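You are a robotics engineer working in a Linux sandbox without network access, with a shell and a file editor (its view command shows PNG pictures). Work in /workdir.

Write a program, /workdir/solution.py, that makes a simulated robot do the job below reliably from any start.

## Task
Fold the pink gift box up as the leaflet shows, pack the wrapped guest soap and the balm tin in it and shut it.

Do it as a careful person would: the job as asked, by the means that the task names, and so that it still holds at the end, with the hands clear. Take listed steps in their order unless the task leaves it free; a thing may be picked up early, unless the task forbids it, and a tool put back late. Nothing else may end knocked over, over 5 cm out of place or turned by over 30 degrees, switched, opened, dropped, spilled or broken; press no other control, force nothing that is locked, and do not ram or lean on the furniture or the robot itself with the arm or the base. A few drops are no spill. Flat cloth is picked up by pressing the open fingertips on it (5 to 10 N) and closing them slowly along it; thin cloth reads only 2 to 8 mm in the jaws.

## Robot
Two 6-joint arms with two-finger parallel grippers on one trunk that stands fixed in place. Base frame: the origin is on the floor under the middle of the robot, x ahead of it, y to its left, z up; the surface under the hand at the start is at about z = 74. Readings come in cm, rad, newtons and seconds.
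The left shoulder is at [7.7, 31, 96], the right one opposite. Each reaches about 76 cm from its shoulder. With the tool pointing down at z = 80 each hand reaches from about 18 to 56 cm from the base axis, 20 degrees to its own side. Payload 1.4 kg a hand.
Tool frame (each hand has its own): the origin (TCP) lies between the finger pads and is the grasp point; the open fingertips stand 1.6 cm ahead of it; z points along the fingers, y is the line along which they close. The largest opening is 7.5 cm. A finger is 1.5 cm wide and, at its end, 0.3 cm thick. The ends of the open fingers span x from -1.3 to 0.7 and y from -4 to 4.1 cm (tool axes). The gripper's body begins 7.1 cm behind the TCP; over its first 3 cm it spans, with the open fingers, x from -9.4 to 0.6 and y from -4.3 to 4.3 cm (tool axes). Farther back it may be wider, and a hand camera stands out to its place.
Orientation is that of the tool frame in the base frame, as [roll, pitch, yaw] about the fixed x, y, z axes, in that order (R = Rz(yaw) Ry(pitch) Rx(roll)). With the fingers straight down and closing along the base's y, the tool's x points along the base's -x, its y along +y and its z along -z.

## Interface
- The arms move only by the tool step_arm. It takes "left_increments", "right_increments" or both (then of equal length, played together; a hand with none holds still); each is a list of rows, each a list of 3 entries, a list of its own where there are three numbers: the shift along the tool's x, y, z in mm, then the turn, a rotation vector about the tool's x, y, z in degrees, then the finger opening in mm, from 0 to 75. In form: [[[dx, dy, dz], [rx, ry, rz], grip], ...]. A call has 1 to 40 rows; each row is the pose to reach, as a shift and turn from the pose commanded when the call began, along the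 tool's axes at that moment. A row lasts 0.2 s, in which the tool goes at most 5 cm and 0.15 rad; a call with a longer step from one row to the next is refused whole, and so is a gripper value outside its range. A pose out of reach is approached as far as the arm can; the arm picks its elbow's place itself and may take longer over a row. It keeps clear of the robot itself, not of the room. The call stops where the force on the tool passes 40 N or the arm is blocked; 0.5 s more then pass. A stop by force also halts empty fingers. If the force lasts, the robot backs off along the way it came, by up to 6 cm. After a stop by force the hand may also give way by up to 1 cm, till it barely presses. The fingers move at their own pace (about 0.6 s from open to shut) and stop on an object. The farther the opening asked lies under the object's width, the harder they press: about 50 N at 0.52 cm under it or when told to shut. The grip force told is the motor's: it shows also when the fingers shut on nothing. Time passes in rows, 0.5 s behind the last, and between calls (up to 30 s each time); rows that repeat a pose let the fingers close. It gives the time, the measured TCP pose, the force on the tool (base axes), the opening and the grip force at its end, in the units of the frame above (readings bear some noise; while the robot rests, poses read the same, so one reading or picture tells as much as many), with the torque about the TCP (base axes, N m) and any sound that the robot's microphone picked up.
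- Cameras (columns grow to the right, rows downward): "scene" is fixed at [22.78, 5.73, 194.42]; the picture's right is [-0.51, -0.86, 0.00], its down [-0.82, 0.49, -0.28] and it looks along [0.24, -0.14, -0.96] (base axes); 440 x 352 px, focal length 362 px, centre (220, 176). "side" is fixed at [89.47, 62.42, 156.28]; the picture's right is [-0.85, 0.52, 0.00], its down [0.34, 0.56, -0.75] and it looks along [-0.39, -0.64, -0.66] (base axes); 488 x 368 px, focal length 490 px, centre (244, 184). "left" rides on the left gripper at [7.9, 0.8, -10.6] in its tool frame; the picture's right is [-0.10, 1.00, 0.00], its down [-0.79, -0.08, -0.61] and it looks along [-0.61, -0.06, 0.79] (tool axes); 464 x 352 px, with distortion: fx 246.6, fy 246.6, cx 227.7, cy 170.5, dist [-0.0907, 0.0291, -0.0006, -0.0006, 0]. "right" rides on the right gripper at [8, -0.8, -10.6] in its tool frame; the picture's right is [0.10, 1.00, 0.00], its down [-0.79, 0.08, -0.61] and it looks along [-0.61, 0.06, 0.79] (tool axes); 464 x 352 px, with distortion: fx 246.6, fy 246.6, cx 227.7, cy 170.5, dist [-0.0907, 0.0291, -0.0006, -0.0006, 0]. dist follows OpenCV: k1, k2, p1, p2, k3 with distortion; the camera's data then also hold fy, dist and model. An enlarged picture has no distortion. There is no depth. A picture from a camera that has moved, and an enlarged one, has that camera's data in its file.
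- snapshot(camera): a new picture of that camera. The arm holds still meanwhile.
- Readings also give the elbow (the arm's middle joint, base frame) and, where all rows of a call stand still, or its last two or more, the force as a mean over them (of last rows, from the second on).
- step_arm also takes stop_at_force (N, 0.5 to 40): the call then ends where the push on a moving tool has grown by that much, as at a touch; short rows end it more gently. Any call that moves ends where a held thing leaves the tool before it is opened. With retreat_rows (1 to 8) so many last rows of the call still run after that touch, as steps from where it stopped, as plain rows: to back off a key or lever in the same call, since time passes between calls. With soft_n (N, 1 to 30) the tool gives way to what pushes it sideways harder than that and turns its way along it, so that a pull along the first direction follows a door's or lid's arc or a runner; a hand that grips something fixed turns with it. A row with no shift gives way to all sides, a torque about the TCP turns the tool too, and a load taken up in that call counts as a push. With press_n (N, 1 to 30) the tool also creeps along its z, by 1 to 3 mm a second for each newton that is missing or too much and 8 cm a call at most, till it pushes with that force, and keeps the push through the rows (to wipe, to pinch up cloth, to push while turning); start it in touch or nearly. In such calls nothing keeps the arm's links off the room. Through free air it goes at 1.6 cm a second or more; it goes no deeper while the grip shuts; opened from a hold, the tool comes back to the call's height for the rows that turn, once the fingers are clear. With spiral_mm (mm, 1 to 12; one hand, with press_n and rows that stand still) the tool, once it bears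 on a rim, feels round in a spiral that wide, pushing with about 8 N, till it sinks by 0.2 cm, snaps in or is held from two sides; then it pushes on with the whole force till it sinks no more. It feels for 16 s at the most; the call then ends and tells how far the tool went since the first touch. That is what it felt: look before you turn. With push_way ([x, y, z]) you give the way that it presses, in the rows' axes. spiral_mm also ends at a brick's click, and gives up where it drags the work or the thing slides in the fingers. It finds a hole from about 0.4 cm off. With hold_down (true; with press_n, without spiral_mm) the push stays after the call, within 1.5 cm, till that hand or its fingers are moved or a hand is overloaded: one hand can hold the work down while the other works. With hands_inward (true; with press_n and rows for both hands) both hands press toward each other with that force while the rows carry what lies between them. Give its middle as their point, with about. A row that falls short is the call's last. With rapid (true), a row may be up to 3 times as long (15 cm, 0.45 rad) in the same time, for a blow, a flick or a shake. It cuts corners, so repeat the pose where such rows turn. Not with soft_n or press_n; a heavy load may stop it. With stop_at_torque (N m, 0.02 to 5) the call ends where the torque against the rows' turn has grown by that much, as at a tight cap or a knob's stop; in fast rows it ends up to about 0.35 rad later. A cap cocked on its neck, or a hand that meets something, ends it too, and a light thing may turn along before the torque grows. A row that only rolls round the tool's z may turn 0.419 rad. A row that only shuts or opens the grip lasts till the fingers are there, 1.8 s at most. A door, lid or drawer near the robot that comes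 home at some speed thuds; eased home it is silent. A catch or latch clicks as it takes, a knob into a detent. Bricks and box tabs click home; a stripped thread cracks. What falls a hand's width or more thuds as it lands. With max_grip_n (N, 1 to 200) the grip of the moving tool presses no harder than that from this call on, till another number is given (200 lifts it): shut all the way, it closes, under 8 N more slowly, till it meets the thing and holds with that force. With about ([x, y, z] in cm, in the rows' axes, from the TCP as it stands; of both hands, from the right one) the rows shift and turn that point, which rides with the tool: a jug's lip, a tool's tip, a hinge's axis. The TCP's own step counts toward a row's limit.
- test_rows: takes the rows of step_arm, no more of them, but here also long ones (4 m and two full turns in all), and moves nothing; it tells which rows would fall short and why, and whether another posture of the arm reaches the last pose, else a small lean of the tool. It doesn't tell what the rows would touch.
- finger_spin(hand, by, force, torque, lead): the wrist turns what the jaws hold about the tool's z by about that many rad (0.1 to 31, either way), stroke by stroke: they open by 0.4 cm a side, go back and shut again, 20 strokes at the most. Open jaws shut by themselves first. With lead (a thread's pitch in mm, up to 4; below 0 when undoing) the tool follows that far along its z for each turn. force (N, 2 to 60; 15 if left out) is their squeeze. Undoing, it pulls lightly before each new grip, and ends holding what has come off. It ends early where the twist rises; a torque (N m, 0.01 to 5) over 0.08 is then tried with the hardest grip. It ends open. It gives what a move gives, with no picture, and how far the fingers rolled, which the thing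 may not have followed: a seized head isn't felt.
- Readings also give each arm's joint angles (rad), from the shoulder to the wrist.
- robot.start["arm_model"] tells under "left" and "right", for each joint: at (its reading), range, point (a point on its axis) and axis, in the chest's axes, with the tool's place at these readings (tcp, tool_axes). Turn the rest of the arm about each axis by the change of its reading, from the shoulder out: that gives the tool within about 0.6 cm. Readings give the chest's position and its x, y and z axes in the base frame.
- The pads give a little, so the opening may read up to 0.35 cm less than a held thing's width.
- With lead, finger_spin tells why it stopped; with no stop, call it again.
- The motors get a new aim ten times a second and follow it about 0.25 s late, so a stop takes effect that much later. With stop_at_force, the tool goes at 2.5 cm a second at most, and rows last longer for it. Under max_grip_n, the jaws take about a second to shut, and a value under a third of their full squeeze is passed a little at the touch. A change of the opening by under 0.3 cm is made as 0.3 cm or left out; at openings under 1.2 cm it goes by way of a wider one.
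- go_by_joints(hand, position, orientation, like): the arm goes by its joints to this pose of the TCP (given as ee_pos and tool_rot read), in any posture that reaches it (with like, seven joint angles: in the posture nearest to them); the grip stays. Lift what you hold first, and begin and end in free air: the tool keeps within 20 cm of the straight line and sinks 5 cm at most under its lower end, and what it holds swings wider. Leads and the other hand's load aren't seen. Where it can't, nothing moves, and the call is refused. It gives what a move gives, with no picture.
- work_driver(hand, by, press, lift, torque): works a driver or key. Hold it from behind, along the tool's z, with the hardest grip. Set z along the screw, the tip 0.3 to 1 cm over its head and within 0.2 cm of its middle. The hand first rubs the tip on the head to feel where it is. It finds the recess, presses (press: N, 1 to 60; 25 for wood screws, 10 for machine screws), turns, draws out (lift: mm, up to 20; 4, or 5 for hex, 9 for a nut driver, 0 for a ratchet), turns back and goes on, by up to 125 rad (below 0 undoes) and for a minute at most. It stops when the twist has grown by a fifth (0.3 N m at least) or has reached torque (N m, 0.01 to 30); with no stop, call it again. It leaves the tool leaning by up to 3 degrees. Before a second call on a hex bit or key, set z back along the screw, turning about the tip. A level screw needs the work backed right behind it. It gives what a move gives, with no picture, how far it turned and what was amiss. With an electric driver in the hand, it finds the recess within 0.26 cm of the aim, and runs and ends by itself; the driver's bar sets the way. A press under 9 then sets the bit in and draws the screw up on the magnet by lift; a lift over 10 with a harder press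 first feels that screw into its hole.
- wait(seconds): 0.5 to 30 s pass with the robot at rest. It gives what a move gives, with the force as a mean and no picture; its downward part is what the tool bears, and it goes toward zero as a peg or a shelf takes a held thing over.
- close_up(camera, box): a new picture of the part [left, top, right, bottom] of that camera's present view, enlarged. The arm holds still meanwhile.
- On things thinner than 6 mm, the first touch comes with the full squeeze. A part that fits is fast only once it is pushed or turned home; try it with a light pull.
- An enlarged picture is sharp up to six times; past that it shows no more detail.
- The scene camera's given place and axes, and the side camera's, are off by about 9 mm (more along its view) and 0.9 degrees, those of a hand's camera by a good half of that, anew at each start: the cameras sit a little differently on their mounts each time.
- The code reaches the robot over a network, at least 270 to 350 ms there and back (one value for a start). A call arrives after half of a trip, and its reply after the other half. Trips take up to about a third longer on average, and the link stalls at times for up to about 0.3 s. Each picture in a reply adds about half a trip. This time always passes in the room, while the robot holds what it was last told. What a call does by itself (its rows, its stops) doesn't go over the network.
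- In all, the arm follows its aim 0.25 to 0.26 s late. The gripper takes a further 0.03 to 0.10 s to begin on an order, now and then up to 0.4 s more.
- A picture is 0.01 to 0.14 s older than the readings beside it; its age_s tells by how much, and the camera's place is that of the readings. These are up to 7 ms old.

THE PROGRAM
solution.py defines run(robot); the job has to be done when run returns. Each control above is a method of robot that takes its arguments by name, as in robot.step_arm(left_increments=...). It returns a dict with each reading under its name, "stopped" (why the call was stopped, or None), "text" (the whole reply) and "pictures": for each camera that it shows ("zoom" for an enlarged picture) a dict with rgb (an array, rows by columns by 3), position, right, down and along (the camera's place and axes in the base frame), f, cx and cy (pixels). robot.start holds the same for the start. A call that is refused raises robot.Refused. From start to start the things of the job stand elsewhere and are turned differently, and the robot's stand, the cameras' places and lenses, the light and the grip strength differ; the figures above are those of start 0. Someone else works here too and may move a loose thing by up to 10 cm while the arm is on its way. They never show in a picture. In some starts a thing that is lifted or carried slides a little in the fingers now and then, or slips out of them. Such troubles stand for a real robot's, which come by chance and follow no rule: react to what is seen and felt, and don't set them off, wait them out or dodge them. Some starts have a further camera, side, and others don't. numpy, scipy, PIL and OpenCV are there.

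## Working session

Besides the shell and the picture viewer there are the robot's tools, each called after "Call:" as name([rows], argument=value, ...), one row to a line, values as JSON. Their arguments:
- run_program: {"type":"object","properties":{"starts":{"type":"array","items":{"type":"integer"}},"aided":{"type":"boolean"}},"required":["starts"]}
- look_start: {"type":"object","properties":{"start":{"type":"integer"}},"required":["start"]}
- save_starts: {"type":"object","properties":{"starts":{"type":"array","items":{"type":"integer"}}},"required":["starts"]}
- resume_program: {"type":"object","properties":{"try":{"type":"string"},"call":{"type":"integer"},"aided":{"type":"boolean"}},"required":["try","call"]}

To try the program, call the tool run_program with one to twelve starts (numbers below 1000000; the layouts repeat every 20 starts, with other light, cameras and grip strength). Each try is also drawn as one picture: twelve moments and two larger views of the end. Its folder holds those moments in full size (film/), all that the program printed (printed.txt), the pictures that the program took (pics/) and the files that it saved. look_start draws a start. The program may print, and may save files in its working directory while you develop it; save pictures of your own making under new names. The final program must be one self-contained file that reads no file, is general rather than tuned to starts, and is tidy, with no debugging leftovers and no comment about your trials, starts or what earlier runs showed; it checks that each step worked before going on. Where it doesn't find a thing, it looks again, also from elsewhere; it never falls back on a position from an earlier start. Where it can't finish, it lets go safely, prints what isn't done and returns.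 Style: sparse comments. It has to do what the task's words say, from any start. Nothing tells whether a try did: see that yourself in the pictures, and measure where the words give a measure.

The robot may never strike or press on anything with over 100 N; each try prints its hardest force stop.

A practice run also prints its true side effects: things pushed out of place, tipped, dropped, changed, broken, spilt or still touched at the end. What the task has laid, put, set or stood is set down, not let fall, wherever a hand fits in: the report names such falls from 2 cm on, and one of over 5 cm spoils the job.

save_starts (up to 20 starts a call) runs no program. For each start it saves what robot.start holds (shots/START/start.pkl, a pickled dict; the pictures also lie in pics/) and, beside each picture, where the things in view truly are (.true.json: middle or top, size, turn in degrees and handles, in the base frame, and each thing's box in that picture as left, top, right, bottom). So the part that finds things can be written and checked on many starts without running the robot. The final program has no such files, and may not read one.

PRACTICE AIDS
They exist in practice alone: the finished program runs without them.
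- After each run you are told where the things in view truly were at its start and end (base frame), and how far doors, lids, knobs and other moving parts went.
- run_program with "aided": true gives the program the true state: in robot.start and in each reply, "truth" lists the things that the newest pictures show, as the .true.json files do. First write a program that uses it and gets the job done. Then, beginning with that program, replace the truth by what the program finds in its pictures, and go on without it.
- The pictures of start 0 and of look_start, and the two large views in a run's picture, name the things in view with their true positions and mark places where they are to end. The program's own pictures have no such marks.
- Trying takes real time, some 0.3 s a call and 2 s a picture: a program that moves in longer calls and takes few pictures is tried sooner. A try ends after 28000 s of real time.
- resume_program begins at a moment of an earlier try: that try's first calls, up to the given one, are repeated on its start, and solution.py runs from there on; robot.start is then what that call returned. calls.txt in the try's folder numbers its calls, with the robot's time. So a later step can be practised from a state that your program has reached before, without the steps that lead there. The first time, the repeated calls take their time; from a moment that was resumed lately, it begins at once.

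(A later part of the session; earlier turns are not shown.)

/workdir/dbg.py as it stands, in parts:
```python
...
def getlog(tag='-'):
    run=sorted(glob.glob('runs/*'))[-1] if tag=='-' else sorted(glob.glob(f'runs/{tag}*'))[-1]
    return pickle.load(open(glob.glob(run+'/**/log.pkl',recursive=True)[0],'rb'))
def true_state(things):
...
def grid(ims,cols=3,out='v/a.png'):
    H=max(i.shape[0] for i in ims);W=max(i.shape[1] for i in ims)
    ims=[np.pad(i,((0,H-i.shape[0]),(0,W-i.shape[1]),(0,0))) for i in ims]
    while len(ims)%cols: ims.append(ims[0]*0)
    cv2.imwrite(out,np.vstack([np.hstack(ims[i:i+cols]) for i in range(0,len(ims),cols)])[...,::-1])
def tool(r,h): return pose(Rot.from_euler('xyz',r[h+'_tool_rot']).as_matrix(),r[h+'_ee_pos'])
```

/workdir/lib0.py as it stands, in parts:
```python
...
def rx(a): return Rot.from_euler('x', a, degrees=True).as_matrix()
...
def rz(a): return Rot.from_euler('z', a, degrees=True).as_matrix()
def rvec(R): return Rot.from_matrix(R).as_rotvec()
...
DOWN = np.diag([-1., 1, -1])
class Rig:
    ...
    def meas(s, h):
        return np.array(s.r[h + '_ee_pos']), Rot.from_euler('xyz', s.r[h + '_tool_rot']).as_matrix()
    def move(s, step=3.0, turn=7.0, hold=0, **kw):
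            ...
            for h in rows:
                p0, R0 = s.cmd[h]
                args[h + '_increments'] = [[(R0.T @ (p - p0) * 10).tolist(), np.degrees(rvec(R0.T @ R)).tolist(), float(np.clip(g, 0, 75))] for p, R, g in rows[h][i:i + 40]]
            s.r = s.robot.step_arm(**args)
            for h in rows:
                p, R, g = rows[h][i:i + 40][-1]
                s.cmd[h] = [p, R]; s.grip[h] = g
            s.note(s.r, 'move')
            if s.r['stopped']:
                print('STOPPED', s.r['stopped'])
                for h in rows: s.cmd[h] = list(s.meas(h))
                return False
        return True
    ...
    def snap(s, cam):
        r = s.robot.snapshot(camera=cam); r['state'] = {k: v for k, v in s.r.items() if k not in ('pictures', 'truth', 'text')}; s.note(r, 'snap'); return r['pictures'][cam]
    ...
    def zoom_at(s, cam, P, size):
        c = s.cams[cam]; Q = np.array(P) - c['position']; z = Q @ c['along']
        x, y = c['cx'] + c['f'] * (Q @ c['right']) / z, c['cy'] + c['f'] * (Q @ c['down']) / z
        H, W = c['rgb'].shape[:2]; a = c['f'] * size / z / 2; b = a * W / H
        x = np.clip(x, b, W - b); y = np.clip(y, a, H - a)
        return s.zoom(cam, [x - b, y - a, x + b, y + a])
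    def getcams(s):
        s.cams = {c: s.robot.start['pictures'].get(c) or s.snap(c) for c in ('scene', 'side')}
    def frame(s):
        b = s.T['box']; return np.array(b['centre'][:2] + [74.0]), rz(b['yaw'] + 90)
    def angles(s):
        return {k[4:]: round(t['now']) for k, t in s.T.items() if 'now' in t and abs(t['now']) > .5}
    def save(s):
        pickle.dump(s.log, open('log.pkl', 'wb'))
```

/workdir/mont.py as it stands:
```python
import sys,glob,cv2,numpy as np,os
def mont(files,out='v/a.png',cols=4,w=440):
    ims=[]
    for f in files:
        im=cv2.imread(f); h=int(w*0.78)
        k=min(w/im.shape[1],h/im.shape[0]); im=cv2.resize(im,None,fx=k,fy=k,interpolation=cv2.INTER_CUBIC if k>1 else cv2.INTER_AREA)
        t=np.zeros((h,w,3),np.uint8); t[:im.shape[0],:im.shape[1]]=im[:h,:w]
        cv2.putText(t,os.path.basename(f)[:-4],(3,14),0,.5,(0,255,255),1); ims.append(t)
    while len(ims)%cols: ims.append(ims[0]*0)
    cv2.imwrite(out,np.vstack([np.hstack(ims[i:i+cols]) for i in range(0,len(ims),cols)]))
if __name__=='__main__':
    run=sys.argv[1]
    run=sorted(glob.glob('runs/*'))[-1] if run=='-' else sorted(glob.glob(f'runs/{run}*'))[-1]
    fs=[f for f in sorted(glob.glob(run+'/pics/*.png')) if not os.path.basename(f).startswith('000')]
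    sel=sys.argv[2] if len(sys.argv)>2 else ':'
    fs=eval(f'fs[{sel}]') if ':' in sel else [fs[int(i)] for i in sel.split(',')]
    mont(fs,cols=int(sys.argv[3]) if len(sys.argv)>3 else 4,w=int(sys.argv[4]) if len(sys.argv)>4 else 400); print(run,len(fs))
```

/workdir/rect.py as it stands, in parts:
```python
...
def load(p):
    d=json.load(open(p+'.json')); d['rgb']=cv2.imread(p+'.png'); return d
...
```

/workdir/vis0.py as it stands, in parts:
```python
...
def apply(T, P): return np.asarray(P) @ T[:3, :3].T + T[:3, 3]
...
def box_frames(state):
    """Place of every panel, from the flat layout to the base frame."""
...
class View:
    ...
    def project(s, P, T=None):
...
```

View /workdir/v/a.png

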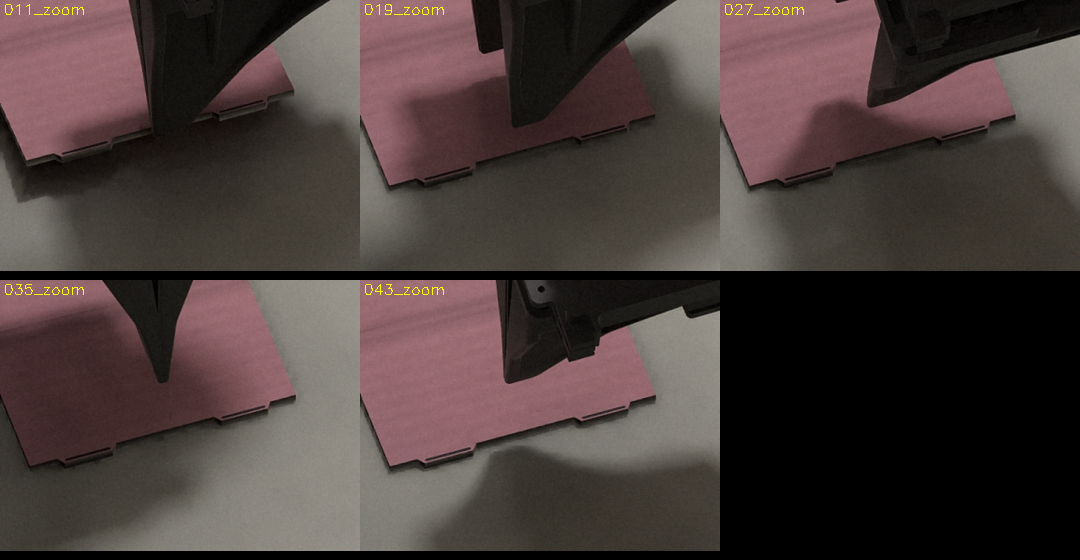

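```bash
cd /workdir; python3 - <<'E'
for f in ('lib0','box0','vis0','dbg'): exec(open(f+'.py').read())
log=getlog('005')
for i,(w,r,cmd) in enumerate(log):
    if w=='move':
        extra=[l for l in r['text'].split('\n') if not l.startswith(('clock','left_','right_','chest','right joints','left joints'))]
        print(i,r['clock'],np.array(r['right_ee_pos'])-cmd['right'][0],np.degrees(rvec(tool(r,'right')[:3,:3]@cmd['right'][1].T)),r['right_wrist_force'],'L',np.array(r['left_ee_pos'])-cmd['left'][0],r['left_wrist_force'][2],extra)
E
```

```text
1 2.7 [ 0.2  -0.1   0.16] [-0.5  -0.08  0.07] [1.8, 2.2, -0.5] L [0.   0.02 0.  ] -0.2 []
2 6.8 [ 0.19 -0.1   0.15] [-0.5  -0.08  0.07] [0.4, 0.6, 1.1] L [ 0.12 -0.08  0.26] 0.7 []
3 9.2 [ 0.18 -0.1   0.14] [-0.49  0.03  0.07] [-0.8, 0.9, 0.2] L [-0.01 -0.37  1.52] 9.2 []
4 11.1 [ 0.11 -0.15  0.19] [-0.5  -0.08  0.07] [-0.6, -0.5, 1.3] L [-0.01 -0.37  1.53] 8.1 []
5 13.3 [ 0.13 -0.17  1.18] [-0.48  0.14  0.07] [-3.2, 0.9, 16.2] L [ 0.   -0.39  1.52] 8.3 []
6 17.4 [ 0.02 -1.04  0.23] [-2.78  0.16  0.7 ] [-0.7, -2.3, 2.5] L [-0.02 -0.38  1.52] 8.7 []
7 19.6 [-0.13 -0.67 -0.22] [-1.91  0.29  0.42] [0.4, -2.0, -2.1] L [-0.02 -0.39  1.52] 9.0 []
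9 21.2 [ 0.06 -0.27 -0.15] [-1.27  0.37  0.13] [2.7, 0.4, -0.4] L [-0.03 -0.4   1.52] 8.3 []
10 23.0 [ 0.19 -0.14  0.13] [-0.11 -0.22  0.19] [1.8, -1.0, 0.0] L [-0.02 -0.4   1.52] 8.3 []
11 25.2 [ 0.18 -0.08  1.46] [-0.08  0.12  0.19] [-3.3, -1.8, 22.0] L [-0.01 -0.41  1.52] 8.9 []
12 29.4 [-0.24 -0.95  0.36] [-1.83  0.62  0.48] [-1.0, -4.6, 4.8] L [-0.02 -0.4   1.52] 8.4 []
13 31.7 [-0.11 -0.46 -0.22] [-1.17  0.19  0.19] [-0.1, -0.3, -2.2] L [-0.03 -0.4   1.52] 8.6 []
15 33.4 [-0.04 -0.31 -0.09] [-1.16  0.36  0.13] [-1.6, 1.3, -0.4] L [-0.04 -0.42  1.52] 7.8 []
16 35.5 [ 0.02 -0.04  0.13] [-0.49  0.26 -0.16] [0.4, 0.9, 2.0] L [-0.03 -0.42  1.52] 8.6 []
17 37.1 [ 0.13 -0.05  1.42] [-0.27  0.02  0.01] [-0.6, 0.0, 4.4] L [-0.02 -0.42  1.52] 8.1 ["right hand out of reach, approached as far as the arm can: row 4 (row 4: the arm would meet the robot's body; short by 0.6 cm and 0.0 rad)"]
18 41.4 [-0.07 -0.16  0.96] [-0.48  0.43  0.13] [0.6, -2.5, 0.2] L [-0.03 -0.42  1.52] 8.8 []
19 43.6 [-0.11 -0.12  0.83] [-0.49  0.26  0.13] [0.1, 0.0, -0.9] L [-0.03 -0.42  1.52] 8.1 []
21 45.3 [ 0.07 -0.    1.04] [-0.28 -0.15  0.01] [-1.9, 0.9, 1.3] L [-0.03 -0.43  1.52] 8.0 []
22 49.5 [0.1  0.14 1.19] [ 0.38 -0.29 -0.19] [1.6, -0.6, 1.4] L [-0.03 -0.43  1.52] 8.2 []
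23 51.7 [0.02 0.08 1.12] [0.29 0.02 0.04] [0.8, 0.1, 1.5] L [-0.03 -0.43  1.52] 7.4 []
24 55.7 [0.   0.06 1.  ] [ 0.51 -0.12  0.09] [-0.2, -0.9, 0.2] L [-0.03 -0.44  1.52] 7.7 []
25 58.0 [-0.14  0.07  0.83] [0.31 0.3  0.09] [0.3, 0.5, -1.7] L [-0.03 -0.44  1.52] 7.9 []
27 59.6 [0.03 0.17 1.01] [ 0.29  0.07 -0.02] [0.1, 1.2, -0.7] L [-0.03 -0.45  1.52] 7.7 []
28 63.8 [ 0.04 -0.08  1.16] [-0.48  0.03  0.3 ] [0.7, 0.9, 1.2] L [-0.02 -0.45  1.52] 8.4 []
29 66.0 [ 0.06 -0.09  1.38] [-0.48  0.09  0.3 ] [-0.3, 0.7, 0.5] L [-0.02 -0.45  1.52] 7.8 []
30 70.0 [-0.05 -0.31  1.15] [-0.68  0.56  0.19] [1.3, -1.9, -0.6] L [-0.02 -0.45  1.52] 8.4 []
31 72.2 [-0.14 -0.21  0.98] [-0.64  0.33  0.07] [-0.6, -0.4, -0.6] L [-0.02 -0.45  1.52] 8.8 []
33 73.9 [ 0.11 -0.09  1.27] [-0.61 -0.13  0.07] [-1.9, 1.1, 0.0] L [-0.02 -0.45  1.52] 7.7 []
```

```bash
cd /workdir; python3 - <<'E'
s=open('lib0.py').read()
s=s.replace("""            if s.r['stopped']:""","""            for l in s.r['text'].split('\\n'):
                if not l.startswith(('clock', 'left_', 'right_', 'chest', 'right joints', 'left joints')): print('   >>', l[:230])
            if s.r['stopped']:""")
s=s.replace("""k[4:]: round(t['now'])""","""''.join(w[0] for w in k[4:].split()): round(t['now'])""")
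open('lib0.py','w').write(s)
E
cat > ex/e3.py <<'E'
def run(robot):
    g=Rig(robot); g.getcams()
    c,B=g.frame()
    off={'left':np.zeros(3),'right':np.zeros(3)}
    def tip(h,P,R,grip=0,fy=0):
        R=B@R@DOWN
        return (c+B@np.array(P,float)-R@[0,fy*grip/20,1.6]-off[h],R,grip)
    def tp(h,fy=0):
        p,R=g.meas(h); return B.T@(p+R@[0,fy*g.r[h+'_width']/2,1.6]+off[h]-c)
    g.move(right=[tip('right',[0,-25,12],np.eye(3))])
    g.move(left=[tip('left',[0,6,12],rx(-35)),tip('left',[0,6,1.5],rx(-35))],hold=2)
    g.move(left=[tip('left',[0,6.3,-1.8],rx(-35))],hold=2,step=.5); print('L',tp('left'),g.r['left_wrist_force'])
    R=np.eye(3)
    W=lambda P: tip('right',P,R)
    g.move(right=[W([0,-25.5,1.5])],hold=2)
    g.move(right=[W([0,-25.5,-1.0])],hold=2,step=.5); z=tp('right')[2]; print('down',tp('right'),g.r['right_wrist_force'])
    off['right'][2]-=z
    g.move(right=[W([0,-25.5,-.2]),W([0,-22,-.2])],hold=2,step=.4); print('in',tp('right'),g.r['right_wrist_force'])
    off['right']+=B@[0,-23.3-tp('right')[1],0]
    def arc(r,a): return [0,-8.82-r*np.cos(np.radians(a)),r*np.sin(np.radians(a))]
    for a,r in ((6,13.3),(12,13.2),(18,13.0),(24,12.8),(30,12.5),(36,12.2),(42,12)):
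        g.move(right=[W(arc(r,a))],step=.5); print(a,tp('right'),g.r['right_wrist_force'],g.angles())
    g.zoom_at('side',c+B@[0,-14,5],25)
    g.move(right=[W([0,-26,10])],hold=3); print('off',g.angles())
    robot.wait(seconds=5); g.move(right=[W([0,-26,10])]); print('later',g.angles())
    R=rx(55)
    g.move(right=[W([0,-24,2])],hold=1)
    for a in (30,45,60,75,90,105,120,135):
        g.move(right=[W([0,-16,2.0])]+[W(np.add(arc(4.5,b),[0,-.4,0])) for b in range(30,a+1,15)],hold=1,step=1); s=g.angles(); F=g.r['right_wrist_force']; p=tp('right')
        if a in (90,135): g.zoom_at('side',c+B@[0,-8,5],25)
        g.move(right=[W([0,-17,3])],hold=3,step=1.5); print(a,p,F,s,'->',g.angles())
    robot.wait(seconds=20); g.move(right=[W([0,-17,3])]); print('later',g.angles())
    g.zoom_at('side',c+B@[0,-8,5],25)
    g.save()
E
cat lib0.py ex/e3.py > solution.py
```

```text
(no output)
```

Call:
run_program(starts=[19], aided=true)

```text
start 19: the program ran to its end; ended at 111 s after 39 calls; force stops 0; side effects: gift box is still touched; picture: runs/006_start19/film.png
truly, at the start (base frame, cm): pink gift box middle [32.8, -13.7, 74.1], turned -96.0 degrees; wrapped guest soap middle [46.9, 30.3, 75.4], turned -140.0 degrees; pink gift box inside top [33.2, -13.7, 74.3], turned -96.0 degrees; balm tin middle [39.7, 24.2, 75.3], turned -140.0 degrees; pink gift box front wall middle [23.8, -12.8, 74.1], turned to 0.0 degrees (shut 90.0, open 0.0); pink gift box left outer wall middle [34.0, -1.5, 74.1], turned to -0.0 degrees (shut 90.0, open 0.0); pink gift box back wall middle [41.8, -14.6, 74.1], turned to -0.0 degrees (shut 90.0, open 0.0); pink gift box left front ear middle [25.0, -1.9, 74.1], turned to -0.0 degrees (shut 90.0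, open 0.0); bamboo tray middle [43.7, 27.6, 74.6], turned -140.0 degrees; pink gift box right outer wall middle [31.6, -25.9, 74.1], turned to -0.0 degrees (shut 90.0, open 0.0); pink gift box right front ear middle [22.8, -23.8, 74.1], turned to -0.0 degrees (shut 90.0, open 0.0); pink gift box left inner wall middle [34.7, 5.9, 74.1], turned to 0.0 degrees (shut 90.0, open 0.0); pink gift box left back ear middle [42.7, -3.6, 74.1], turned to 0.0 degrees (shut 90.0, open 0.0); pink gift box left wall top middle [34.4, 2.2, 74.1], turned to 0.0 degrees (shut 90.0, open 0.0); pink gift box right back ear middle [40.6, -25.5, 74.1], turned to 0.0 degrees (shut 90.0, open 0.0); pink gift box right wall top middle [31.2, -29.6, 74.1], turned to 0.0 degrees (shut 90.0, open 0.0)
truly, at the end (base frame, cm): pink gift box middle [33.4, -13.7, 74.1], turned -94.0 degrees; wrapped guest soap middle [46.9, 30.3, 75.4], turned -140.0 degrees; pink gift box inside top [33.8, -13.8, 74.3], turned -94.0 degrees; balm tin middle [39.7, 24.2, 75.3], turned -140.0 degrees; pink gift box left outer wall middle [34.4, -1.5, 74.2], turned to 0.2 degrees (shut 90.0, open 0.0); pink gift box right wall top middle [32.5, -25.8, 80.5], turned to -12.2 degrees (shut 90.0, open 0.0); pink gift box right inner wall middle [32.3, -28.1, 83.4], turned to 0.9 degrees (shut 90.0, open 0.0); pink gift box right outer wall middle [32.6, -24.1, 77.2], turned to 62.9 degrees (shut 90.0, open 0.0); pink gift box left wall top middle [34.6, 2.2, 74.2], turned to -0.0 degrees (shut 90.0, open 0.0); pink gift box left back ear middle [43.1, -3.4, 74.2], turned to 0.5 degrees (shut 90.0, open 0.0); pink gift box left front ear middle [25.4, -2.1, 74.2], turned to 0.5 degrees (shut 90.0, open 0.0); pink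 gift box right front ear middle [23.7, -24.0, 74.2], turned to -0.0 degrees (shut 90.0, open 0.0); pink gift box back wall middle [42.5, -14.4, 74.1], turned to 0.0 degrees (shut 90.0, open 0.0); pink gift box left inner wall middle [34.9, 5.9, 74.2], turned to -0.0 degrees (shut 90.0, open 0.0); pink gift box front wall middle [24.4, -13.0, 74.2], turned to 0.1 degrees (shut 90.0, open 0.0); pink gift box right back ear middle [41.5, -25.4, 74.2], turned to 0.0 degrees (shut 90.0, open 0.0)
truly, parts that move: pink gift box front wall turns from 90 (shut) to 0 (open) degrees: 0 at the start, 0 to 0.2 on the way, 0.1 at the end; pink gift box left outer wall turns from 90 (shut) to 0 (open) degrees: -0 at the start, -0 to 0.6 on the way, 0.2 at the end; pink gift box back wall turns from 90 (shut) to 0 (open) degrees: -0 at the start, -0 to -0 on the way, 0 at the end; pink gift box left front ear turns from 90 (shut) to 0 (open) degrees: -0 at the start, -0 to 0.5 on the way, 0.5 at the end; pink gift box right outer wall turns from 90 (shut) to 0 (open) degrees: -0 at the start, -0 to 125.9 on the way, 62.9 at the end; pink gift box right front ear turns from 90 (shut) to 0 (open) degrees: -0 at the start, -0 to -0 on the way, -0 at the end; pink gift box left inner wall turns from 90 (shut) to 0 (open) degrees: 0 at the start, 0 to 0 on the way, -0 at the end; pink gift box left back ear turns from 90 (shut) to 0 (open) degrees: 0 at the start, 0 to 0.5 on the way, 0.5 at the end
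L [0.21 5.53 0.59] [-2.7, 2.7, 9.7]
down [  0.26 -25.58  -0.05] [-0.7, 0.2, 8.3]
in [  0.5  -23.36   0.04] [0.9, -3.9, 1.5]
6 [  0.45 -23.24   1.25] [-0.3, -3.4, -1.0] {'row': 3, 'rwt': 2, 'riw': 2}
12 [  0.41 -22.96   2.6 ] [4.8, -1.9, -4.3] {'row': 6, 'rwt': 5, 'riw': 5}
18 [  0.43 -22.57   3.86] [0.1, -4.9, -0.7] {'row': 7, 'rwt': 9, 'riw': 8}
24 [  0.43 -22.02   5.09] [-0.9, -4.1, 0.1] {'row': 9, 'rwt': 13, 'riw': 13}
30 [  0.45 -21.06   6.26] [0.4, -4.2, -0.3] {'row': 8, 'rwt': 24, 'riw': 15}
36 [  0.41 -20.12   7.06] [0.2, -3.0, -1.1] {'row': 8, 'rwt': 34, 'riw': 15}
42 [  0.21 -18.88   7.85] [-0.8, -1.9, -1.3] {'row': 9, 'rwt': 45, 'riw': 14}
off {'rwt': 18, 'riw': -1}
later {'rwt': 18, 'riw': -1}
30 [  0.27 -14.41   1.57] [-0.1, -6.9, 0.2] {'row': 18, 'rwt': 34, 'riw': 7} -> {'low': 1, 'row': 13, 'rwt': 30, 'riw': 5}
45 [  0.17 -13.85   2.69] [-1.6, -9.3, 2.0] {'row': 28, 'rwt': 26, 'riw': 4} -> {'row': 17, 'rwt': 26, 'riw': 3}
60 [ -0.14 -13.45   3.57] [-2.4, -11.7, 4.8] {'row': 36, 'rwt': 21, 'riw': 2} -> {'row': 18, 'rwt': 23, 'riw': 2}
75 [ -0.12 -10.52   5.59] [2.4, -7.2, 5.6] {'row': 71, 'rwt': -13, 'riw': -9} -> {'row': 32, 'rwt': 2, 'riw': 1}
90 [-0.26 -9.11  5.33] [-0.8, -2.8, 2.6] {'row': 89, 'rwt': -33, 'riw': -14} -> {'row': 42, 'rwt': -7, 'riw': -1}
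105 [-0.57 -7.94  5.06] [0.1, -2.9, 2.1] {'row': 99, 'rwt': -42, 'riw': -14} -> {'row': 48, 'rwt': -13}
120 [ 0.05 -7.41  3.53] [-0.7, -2.9, -1.1] {'row': 110, 'rwt': -12, 'riw': 1} -> {'row': 53, 'rwt': -12, 'riw': 1}
135 [ 0.14 -6.51  3.14] [-0.3, -3.2, 1.0] {'row': 126, 'rwt': -12, 'riw': 1} -> {'row': 63, 'rwt': -12, 'riw': 1}
later {'row': 63, 'rwt': -12, 'riw': 1}
```

```bash
cd /workdir; python3 mont.py - : 4 400
```

```text
runs/006_start19 4
```

View /workdir/v/a.png

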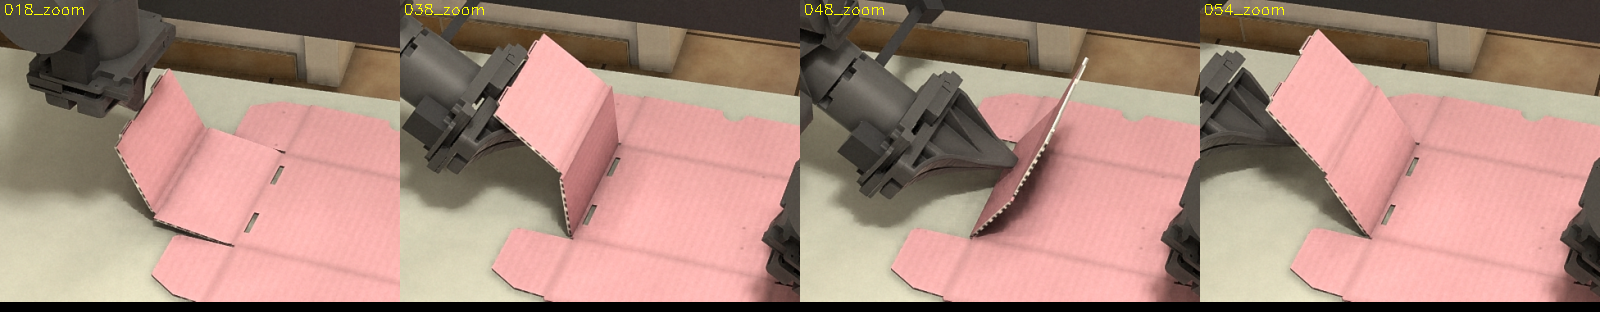

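```bash
cd /workdir
python3 - <<'E'
for f in ('lib0','box0','vis0','dbg'): exec(open(f+'.py').read())
ims=[]
for s in (10,13,15,3):
    d=pickle.load(open(f'shots/{s}/start.pkl','rb'))
    for cam in ('scene','side'):
        v=View(d['pictures'][cam]); im=v.rgb.copy()
        for z,col in ((89.3,(0,255,0)),(83,(255,255,0))):
            P=np.array([[14,-40,z],[14,40,z],[-14,40,z],[-14,-40,z]])
            cv2.polylines(im,[v.project(P).astype(np.int32)],True,col,1)
        ims.append(im)
grid(ims,4)
E
```

```text
(no output)
```

View /workdir/v/a.png

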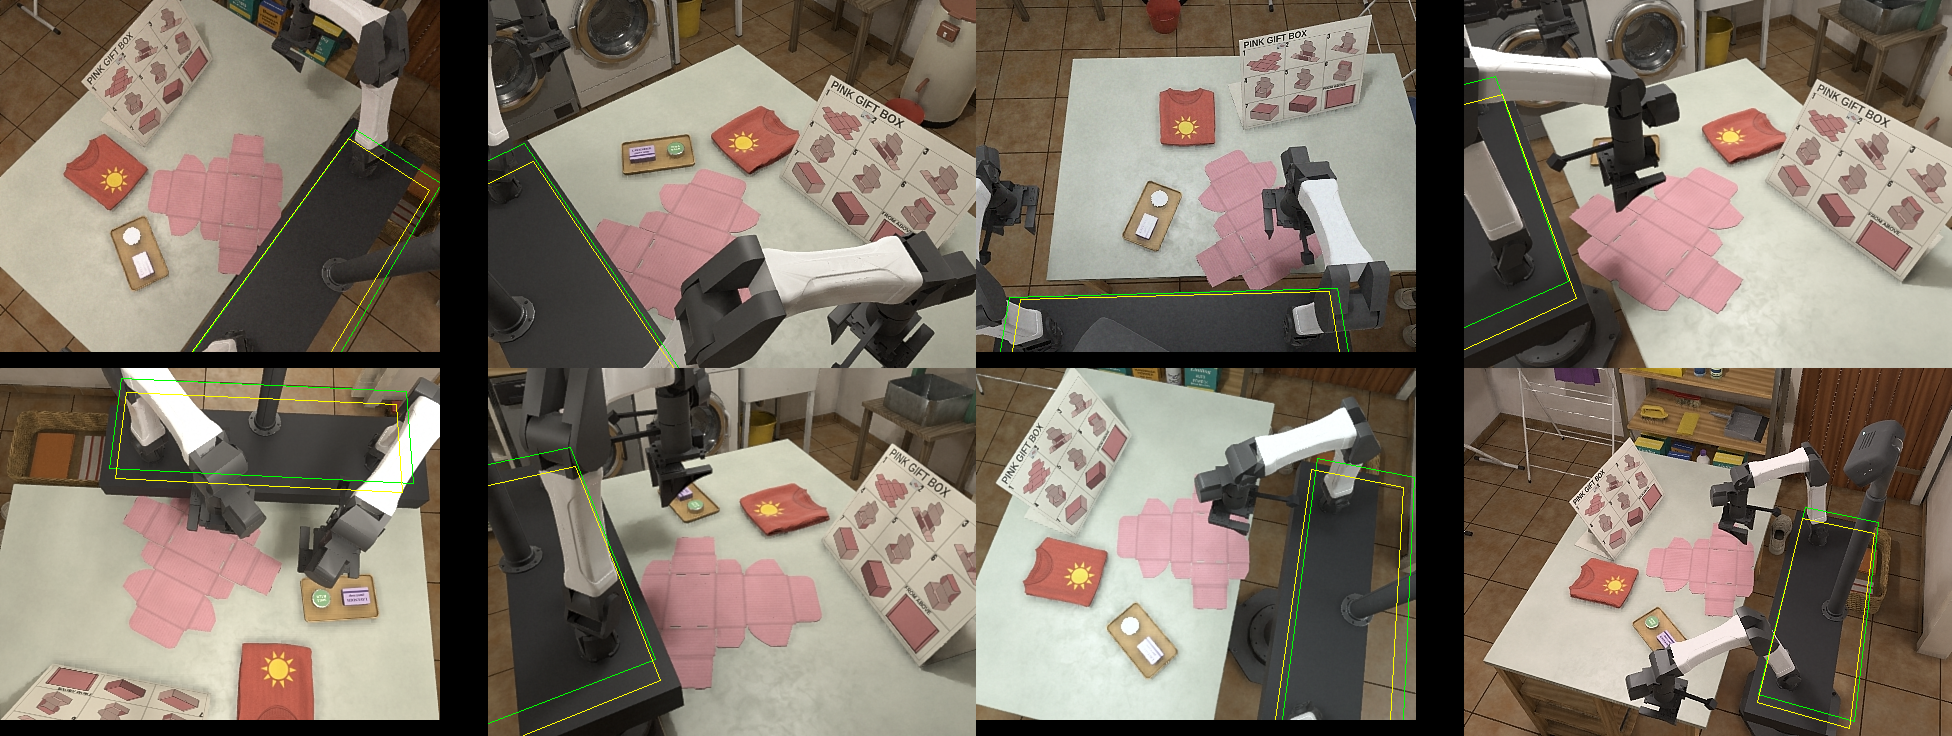

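```bash
cd /workdir; cat > ex/e4.py <<'E'
def run(robot):
    g=Rig(robot); g.getcams()
    c,B=g.frame()
    def probe(h,path):
        p0,R0=g.cmd[h]
        rows=[[(R0.T@(np.array(p)-p0)*10).tolist(),np.degrees(rvec(R0.T@R)).tolist(),0] for p,R in path]
        return robot.test_rows(**{h+'_increments':rows})['text'][:170]
    import re
    for R,nm in ((DOWN,'down'),(rz(90)@DOWN,'yaw90')):
      for z in (75.6,79,82,85,88):
        t=probe('right',[([34-i*.5-2,0,z],R) for i in range(40)]); m=re.search(r'row (\d+): ([^;]*)',t)
        print(nm,z,(32-.5*(int(m[1])-1),m[2]) if m else t)
    off={'left':np.zeros(3),'right':np.zeros(3)}
    def tip(h,P,R,grip=0,fy=0):
        R=B@R@DOWN
        return (c+B@np.array(P,float)-R@[0,fy*grip/20,1.6]-off[h],R,grip)
    def tp(h,fy=0):
        p,R=g.meas(h); return B.T@(p+R@[0,fy*g.r[h+'_width']/2,1.6]+off[h]-c)
    RL=rx(-40)@rz(-90); R=rx(35)@rz(90)
    W=lambda P: tip('right',P,R)
    g.move(right=[W([-8,-8,12])])
    g.move(left=[tip('left',[3.5,6,12],RL),tip('left',[3.5,6,1.5],RL)],hold=2)
    g.move(left=[tip('left',[3.5,6.3,-2.2],RL)],hold=2,step=.5); print('L',tp('left'),g.r['left_wrist_force'])
    g.snap('left')
    v=-4
    g.move(right=[W([-14.5,v,1.5])],hold=2)
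    g.move(right=[W([-14.5,v,-1.0])],hold=2,step=.5); z=tp('right')[2]; print('down',tp('right'),g.r['right_wrist_force'])
    off['right'][2]-=z
    g.move(right=[W([-14.5,v,-.3]),W([-11.5,v,-.3])],hold=2,step=.4); print('in',tp('right'),g.r['right_wrist_force'])
    off['right']+=B@[-12.75-tp('right')[0],0,0]
    def arc(r,a): return [-5.65-r*np.cos(np.radians(a)),v,r*np.sin(np.radians(a))]
    for a,r in ((10,6.1),(20,6.1),(30,6.1),(40,6.1),(55,6.0),(70,5.8),(90,5.5),(110,5.3),(130,5.3)):
        g.move(right=[W(arc(r,a))],step=.5); print(a,tp('right'),g.r['right_wrist_force'],g.angles())
        if a in (30,90): g.zoom_at('side',c+B@[-5,0,5],25)
    for k,(a,hold) in enumerate(((130,0),(130,20),(150,0),(165,0),(180,0),(195,0),(195,10))):
        g.move(right=[W(np.add(arc(5,b),[-.5*np.sin(np.radians(b)),0,0])) for b in list(range(90,a,15))+[a]],hold=2,step=1)
        if hold: robot.wait(seconds=hold)
        s=g.angles(); F=g.r['right_wrist_force']; p=tp('right')
        if k==5: g.zoom_at('side',c+B@[-5,0,5],25)
        g.move(right=[W(arc(5,b)) for b in range(a,44,-15)],hold=2,step=1.5); print(a,hold,p,F,s,'->',g.angles())
    g.zoom_at('side',c+B@[-5,0,5],25); g.snap('scene')
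    g.save()
E
cat lib0.py ex/e4.py > solution.py
```

```text
(no output)
```

Call:
run_program(starts=[3], aided=true)

```text
start 3: the program ran to its end; ended at 122 s after 47 calls; force stops 0; side effects: gift box is still touched; picture: runs/007_start3/film.png
truly, at the start (base frame, cm): pink gift box middle [39.4, -16.0, 74.1], turned -78.0 degrees; wrapped guest soap middle [48.6, 22.3, 75.4], turned -36.0 degrees; pink gift box inside top [39.7, -16.0, 74.3], turned -78.0 degrees; balm tin middle [56.3, 16.8, 75.3], turned -36.0 degrees; pink gift box front wall middle [30.5, -17.9, 74.1], turned to 0.0 degrees (shut 90.0, open 0.0); pink gift box left front ear middle [28.3, -7.2, 74.1], turned to -0.0 degrees (shut 90.0, open 0.0); pink gift box left outer wall middle [36.8, -4.1, 74.1], turned to -0.0 degrees (shut 90.0, open 0.0); pink gift box left wall top middle [36.0, -0.4, 74.1], turned to 0.0 degrees (shut 90.0, open 0.0); pink gift box right front ear middle [33.0, -28.7, 74.1], turned to -0.0 degrees (shut 90.0, open 0.0); pink gift box left inner wall middle [35.2, 3.2, 74.1], turned to 0.0 degrees (shut 90.0, open 0.0); pink gift box back wall middle [48.2, -14.1, 74.1], turned to -0.0 degrees (shut 90.0, open 0.0); pink gift box right outer wall middle [42.0, -28.0, 74.1], turned to -0.0 degrees (shut 90.0, open 0.0); pink gift box left back ear middle [45.7, -3.4, 74.1], turned to 0.0 degrees (shut 90.0, open 0.0); pink gift box right wall top middle [42.7, -31.7, 74.1], turned to 0.0 degrees (shut 90.0, open 0.0); pink gift box right back ear middle [50.4, -24.9, 74.1], turned to 0.0 degrees (shut 90.0, open 0.0); pink gift box right inner wall middle [43.5, -35.2, 74.1], turned to 0.0 degrees (shut 90.0, open 0.0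)
truly, at the end (base frame, cm): pink gift box middle [39.9, -16.7, 74.1], turned -78.0 degrees; wrapped guest soap middle [48.6, 22.3, 75.4], turned -36.0 degrees; pink gift box inside top [40.3, -16.6, 74.3], turned -78.0 degrees; balm tin middle [56.3, 16.8, 75.3], turned -36.0 degrees; pink gift box front wall middle [31.0, -18.6, 74.2], turned to 0.0 degrees (shut 90.0, open 0.0); pink gift box left outer wall middle [37.3, -4.7, 74.2], turned to 0.0 degrees (shut 90.0, open 0.0); pink gift box left back ear middle [46.3, -4.1, 74.2], turned to 0.0 degrees (shut 90.0, open 0.0); pink gift box right front ear middle [33.4, -29.3, 74.2], turned to 0.0 degrees (shut 90.0, open 0.0); pink gift box back wall middle [48.7, -14.8, 74.1], turned to 0.0 degrees (shut 90.0, open 0.0); pink gift box left wall top middle [36.5, -1.0, 74.2], turned to -0.0 degrees (shut 90.0, open 0.0); pink gift box left front ear middle [28.9, -7.8, 74.2], turned to 0.0 degrees (shut 90.0, open 0.0); pink gift box left inner wall middle [35.8, 2.5, 74.2], turned to -0.0 degrees (shut 90.0, open 0.0); pink gift box right outer wall middle [42.4, -28.7, 74.2], turned to 0.0 degrees (shut 90.0, open 0.0); pink gift box left lid wing middle [55.3, -3.0, 74.1], turned to 0.0 degrees (shut 90.0, open 0.0); pink gift box lid middle [57.4, -13.0, 74.2], turned to -0.0 degrees (shut 90.0, open 0.0); pink gift box right wall top middle [43.2, -32.3, 74.2], turned to -0.0 degrees (shut 90.0, open 0.0)
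truly, parts that move: pink gift box front wall turns from 90 (shut) to 0 (open) degrees: 0 at the start, 0 to 0 on the way, 0 at the end; pink gift box left front ear turns from 90 (shut) to 0 (open) degrees: -0 at the start, -0 to -0 on the way, 0 at the end; pink gift box left outer wall turns from 90 (shut) to 0 (open) degrees: -0 at the start, -0 to -0 on the way, 0 at the end; pink gift box left wall top turns from 90 (shut) to 0 (open) degrees: 0 at the start, 0 to 0 on the way, -0 at the end; pink gift box right front ear turns from 90 (shut) to 0 (open) degrees: -0 at the start, -0 to -0 on the way, 0 at the end; pink gift box left inner wall turns from 90 (shut) to 0 (open) degrees: 0 at the start, 0 to 0 on the way, -0 at the end; pink gift box back wall turns from 90 (shut) to 0 (open) degrees: -0 at the start, -0 to -0 on the way, 0 at the end; pink gift box right outer wall turns from 90 (shut) to 0 (open) degrees: -0 at the start, -0 to -0 on the way, 0 at the end
down 75.6 (16.5, "the arm would meet the robot's body")
down 79 (16.5, "the arm would meet the robot's body")
down 82 (16.5, "the arm would meet the robot's body")
down 85 (16.5, "the arm would meet the robot's body")
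down 88 every row is in reach
yaw90 75.6 (22.0, "the arm would meet the robot's body")
yaw90 79 (22.0, "the arm would meet the robot's body")
yaw90 82 (21.5, "the arm would meet the robot's body")
yaw90 85 (20.5, "the arm would meet the robot's body")
yaw90 88 every row is in reach
L [ 4.24  5.18 -0.03] [-1.3, 2.0, 5.8]
down [-14.65  -4.05  -0.98] [0.4, 0.4, 0.8]
in [-14.41  -4.    -0.28] [-6.9, -3.2, 4.5]
10 [-12.33  -4.11   0.82] [0.0, -0.2, -2.0] {}
20 [-11.59  -4.13   1.81] [-0.7, 0.0, -3.5] {}
30 [-11.13  -4.15   2.76] [-1.1, 0.1, -1.3] {}
40 [-10.46  -4.16   3.73] [-4.4, 0.6, -0.2] {}
55 [-9.37 -4.06  4.6 ] [0.3, -1.4, -4.6] {}
70 [-7.63 -4.22  5.36] [-2.5, -0.1, -0.3] {}
90 [-5.59 -4.23  5.51] [-4.2, 0.7, 0.5] {}
110 [-3.8  -4.2   4.97] [-5.4, 0.7, 1.9] {}
130 [-2.41 -4.22  4.18] [-1.9, -0.9, 0.6] {}
130 0 [-2.88 -4.2   3.83] [-0.6, -0.7, -0.3] {} -> {}
130 20 [-3.   -4.22  3.92] [-1.9, -0.5, 0.3] {} -> {}
150 0 [-1.77 -4.17  2.57] [-0.7, -0.2, 0.0] {} -> {}
165 0 [-1.18 -4.17  1.33] [-5.6, 0.5, 2.9] {} -> {}
180 0 [-1.04 -4.13  1.14] [-5.0, -2.0, 9.1] {} -> {}
195 0 [-1.07 -4.01  1.03] [-2.7, -5.5, 17.4] {} -> {}
195 10 [-0.99 -3.95  1.04] [-7.4, -2.5, 17.1] {} -> {}
```

```bash
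cd /workdir; python3 mont.py - : 3 440
```

```text
runs/007_start3 6
```

View /workdir/v/a.png

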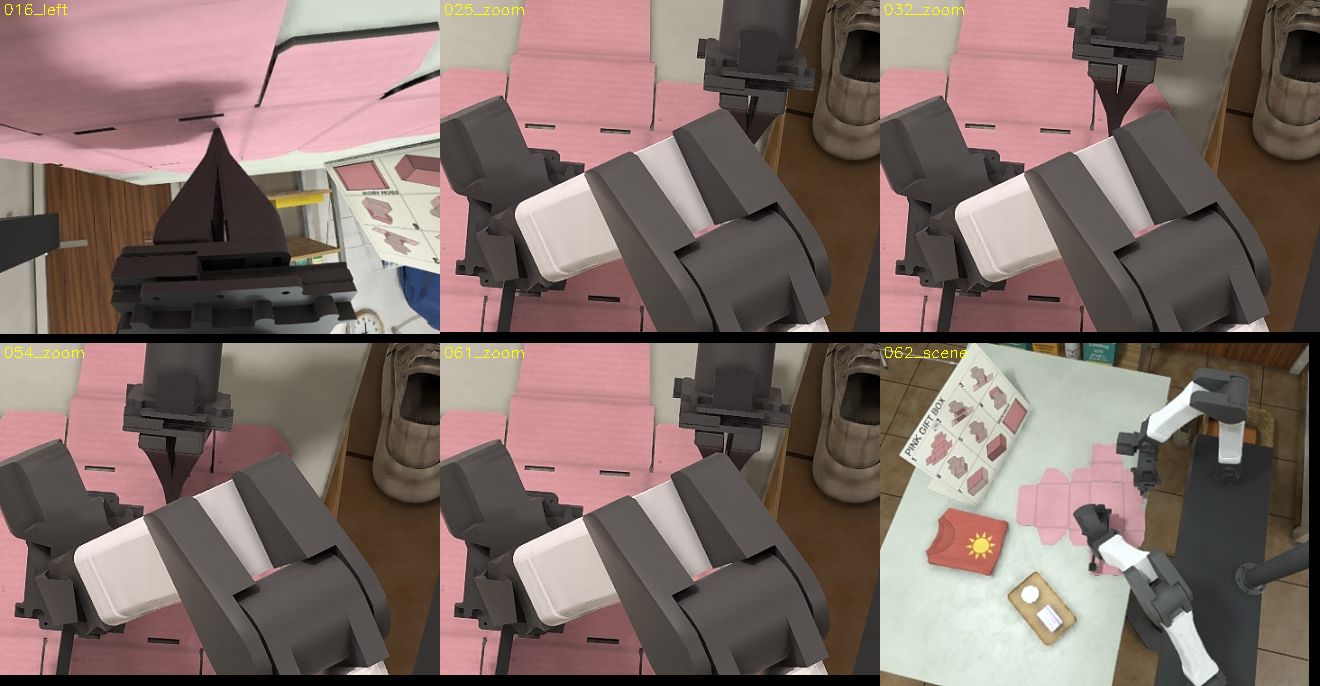

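```bash
cd /workdir; python3 - <<'E'
for f in ('lib0','box0','vis0','dbg'): exec(open(f+'.py').read())
import json
ims=[];S=3.1
xs=np.arange(88,4,-1/S); ys=np.arange(55,-62,-1/S); X,Y=np.meshgrid(xs,ys,indexing='ij')
for s in range(20):
    d=pickle.load(open(f'shots/{s}/start.pkl','rb'))
    v=View(d['pictures']['scene']); px=np.float32(v.project(np.stack([X,Y,X*0+74.2],-1)))
    im=cv2.remap(v.rgb,px[...,0],px[...,1],cv2.INTER_LINEAR)
    st=true_state(json.load(open(f'shots/{s}/pics/000_scene.true.json'))['things']); F=box_frames(st)
    q=lambda P: np.int32(np.c_[(55-P[:,1])*S,(88-P[:,0])*S])
    for n,p in PANELS.items():
        cv2.polylines(im,[q(apply(F[n],np.c_[p[3],np.zeros(len(p[3]))]))],True,(255,0,255),1)
    for x in (16,40,60): cv2.polylines(im,[q(np.array([[x,55],[x,-62]]))],False,(0,255,255) if x==16 else (0,120,120),1)
    cv2.polylines(im,[q(np.array([[4,0],[88,0]]))],False,(0,120,120),1)
    cv2.putText(im,str(s),(5,20),0,0.7,(255,255,0),2); ims.append(im)
grid(ims,5)
E
```

```text
(no output)
```

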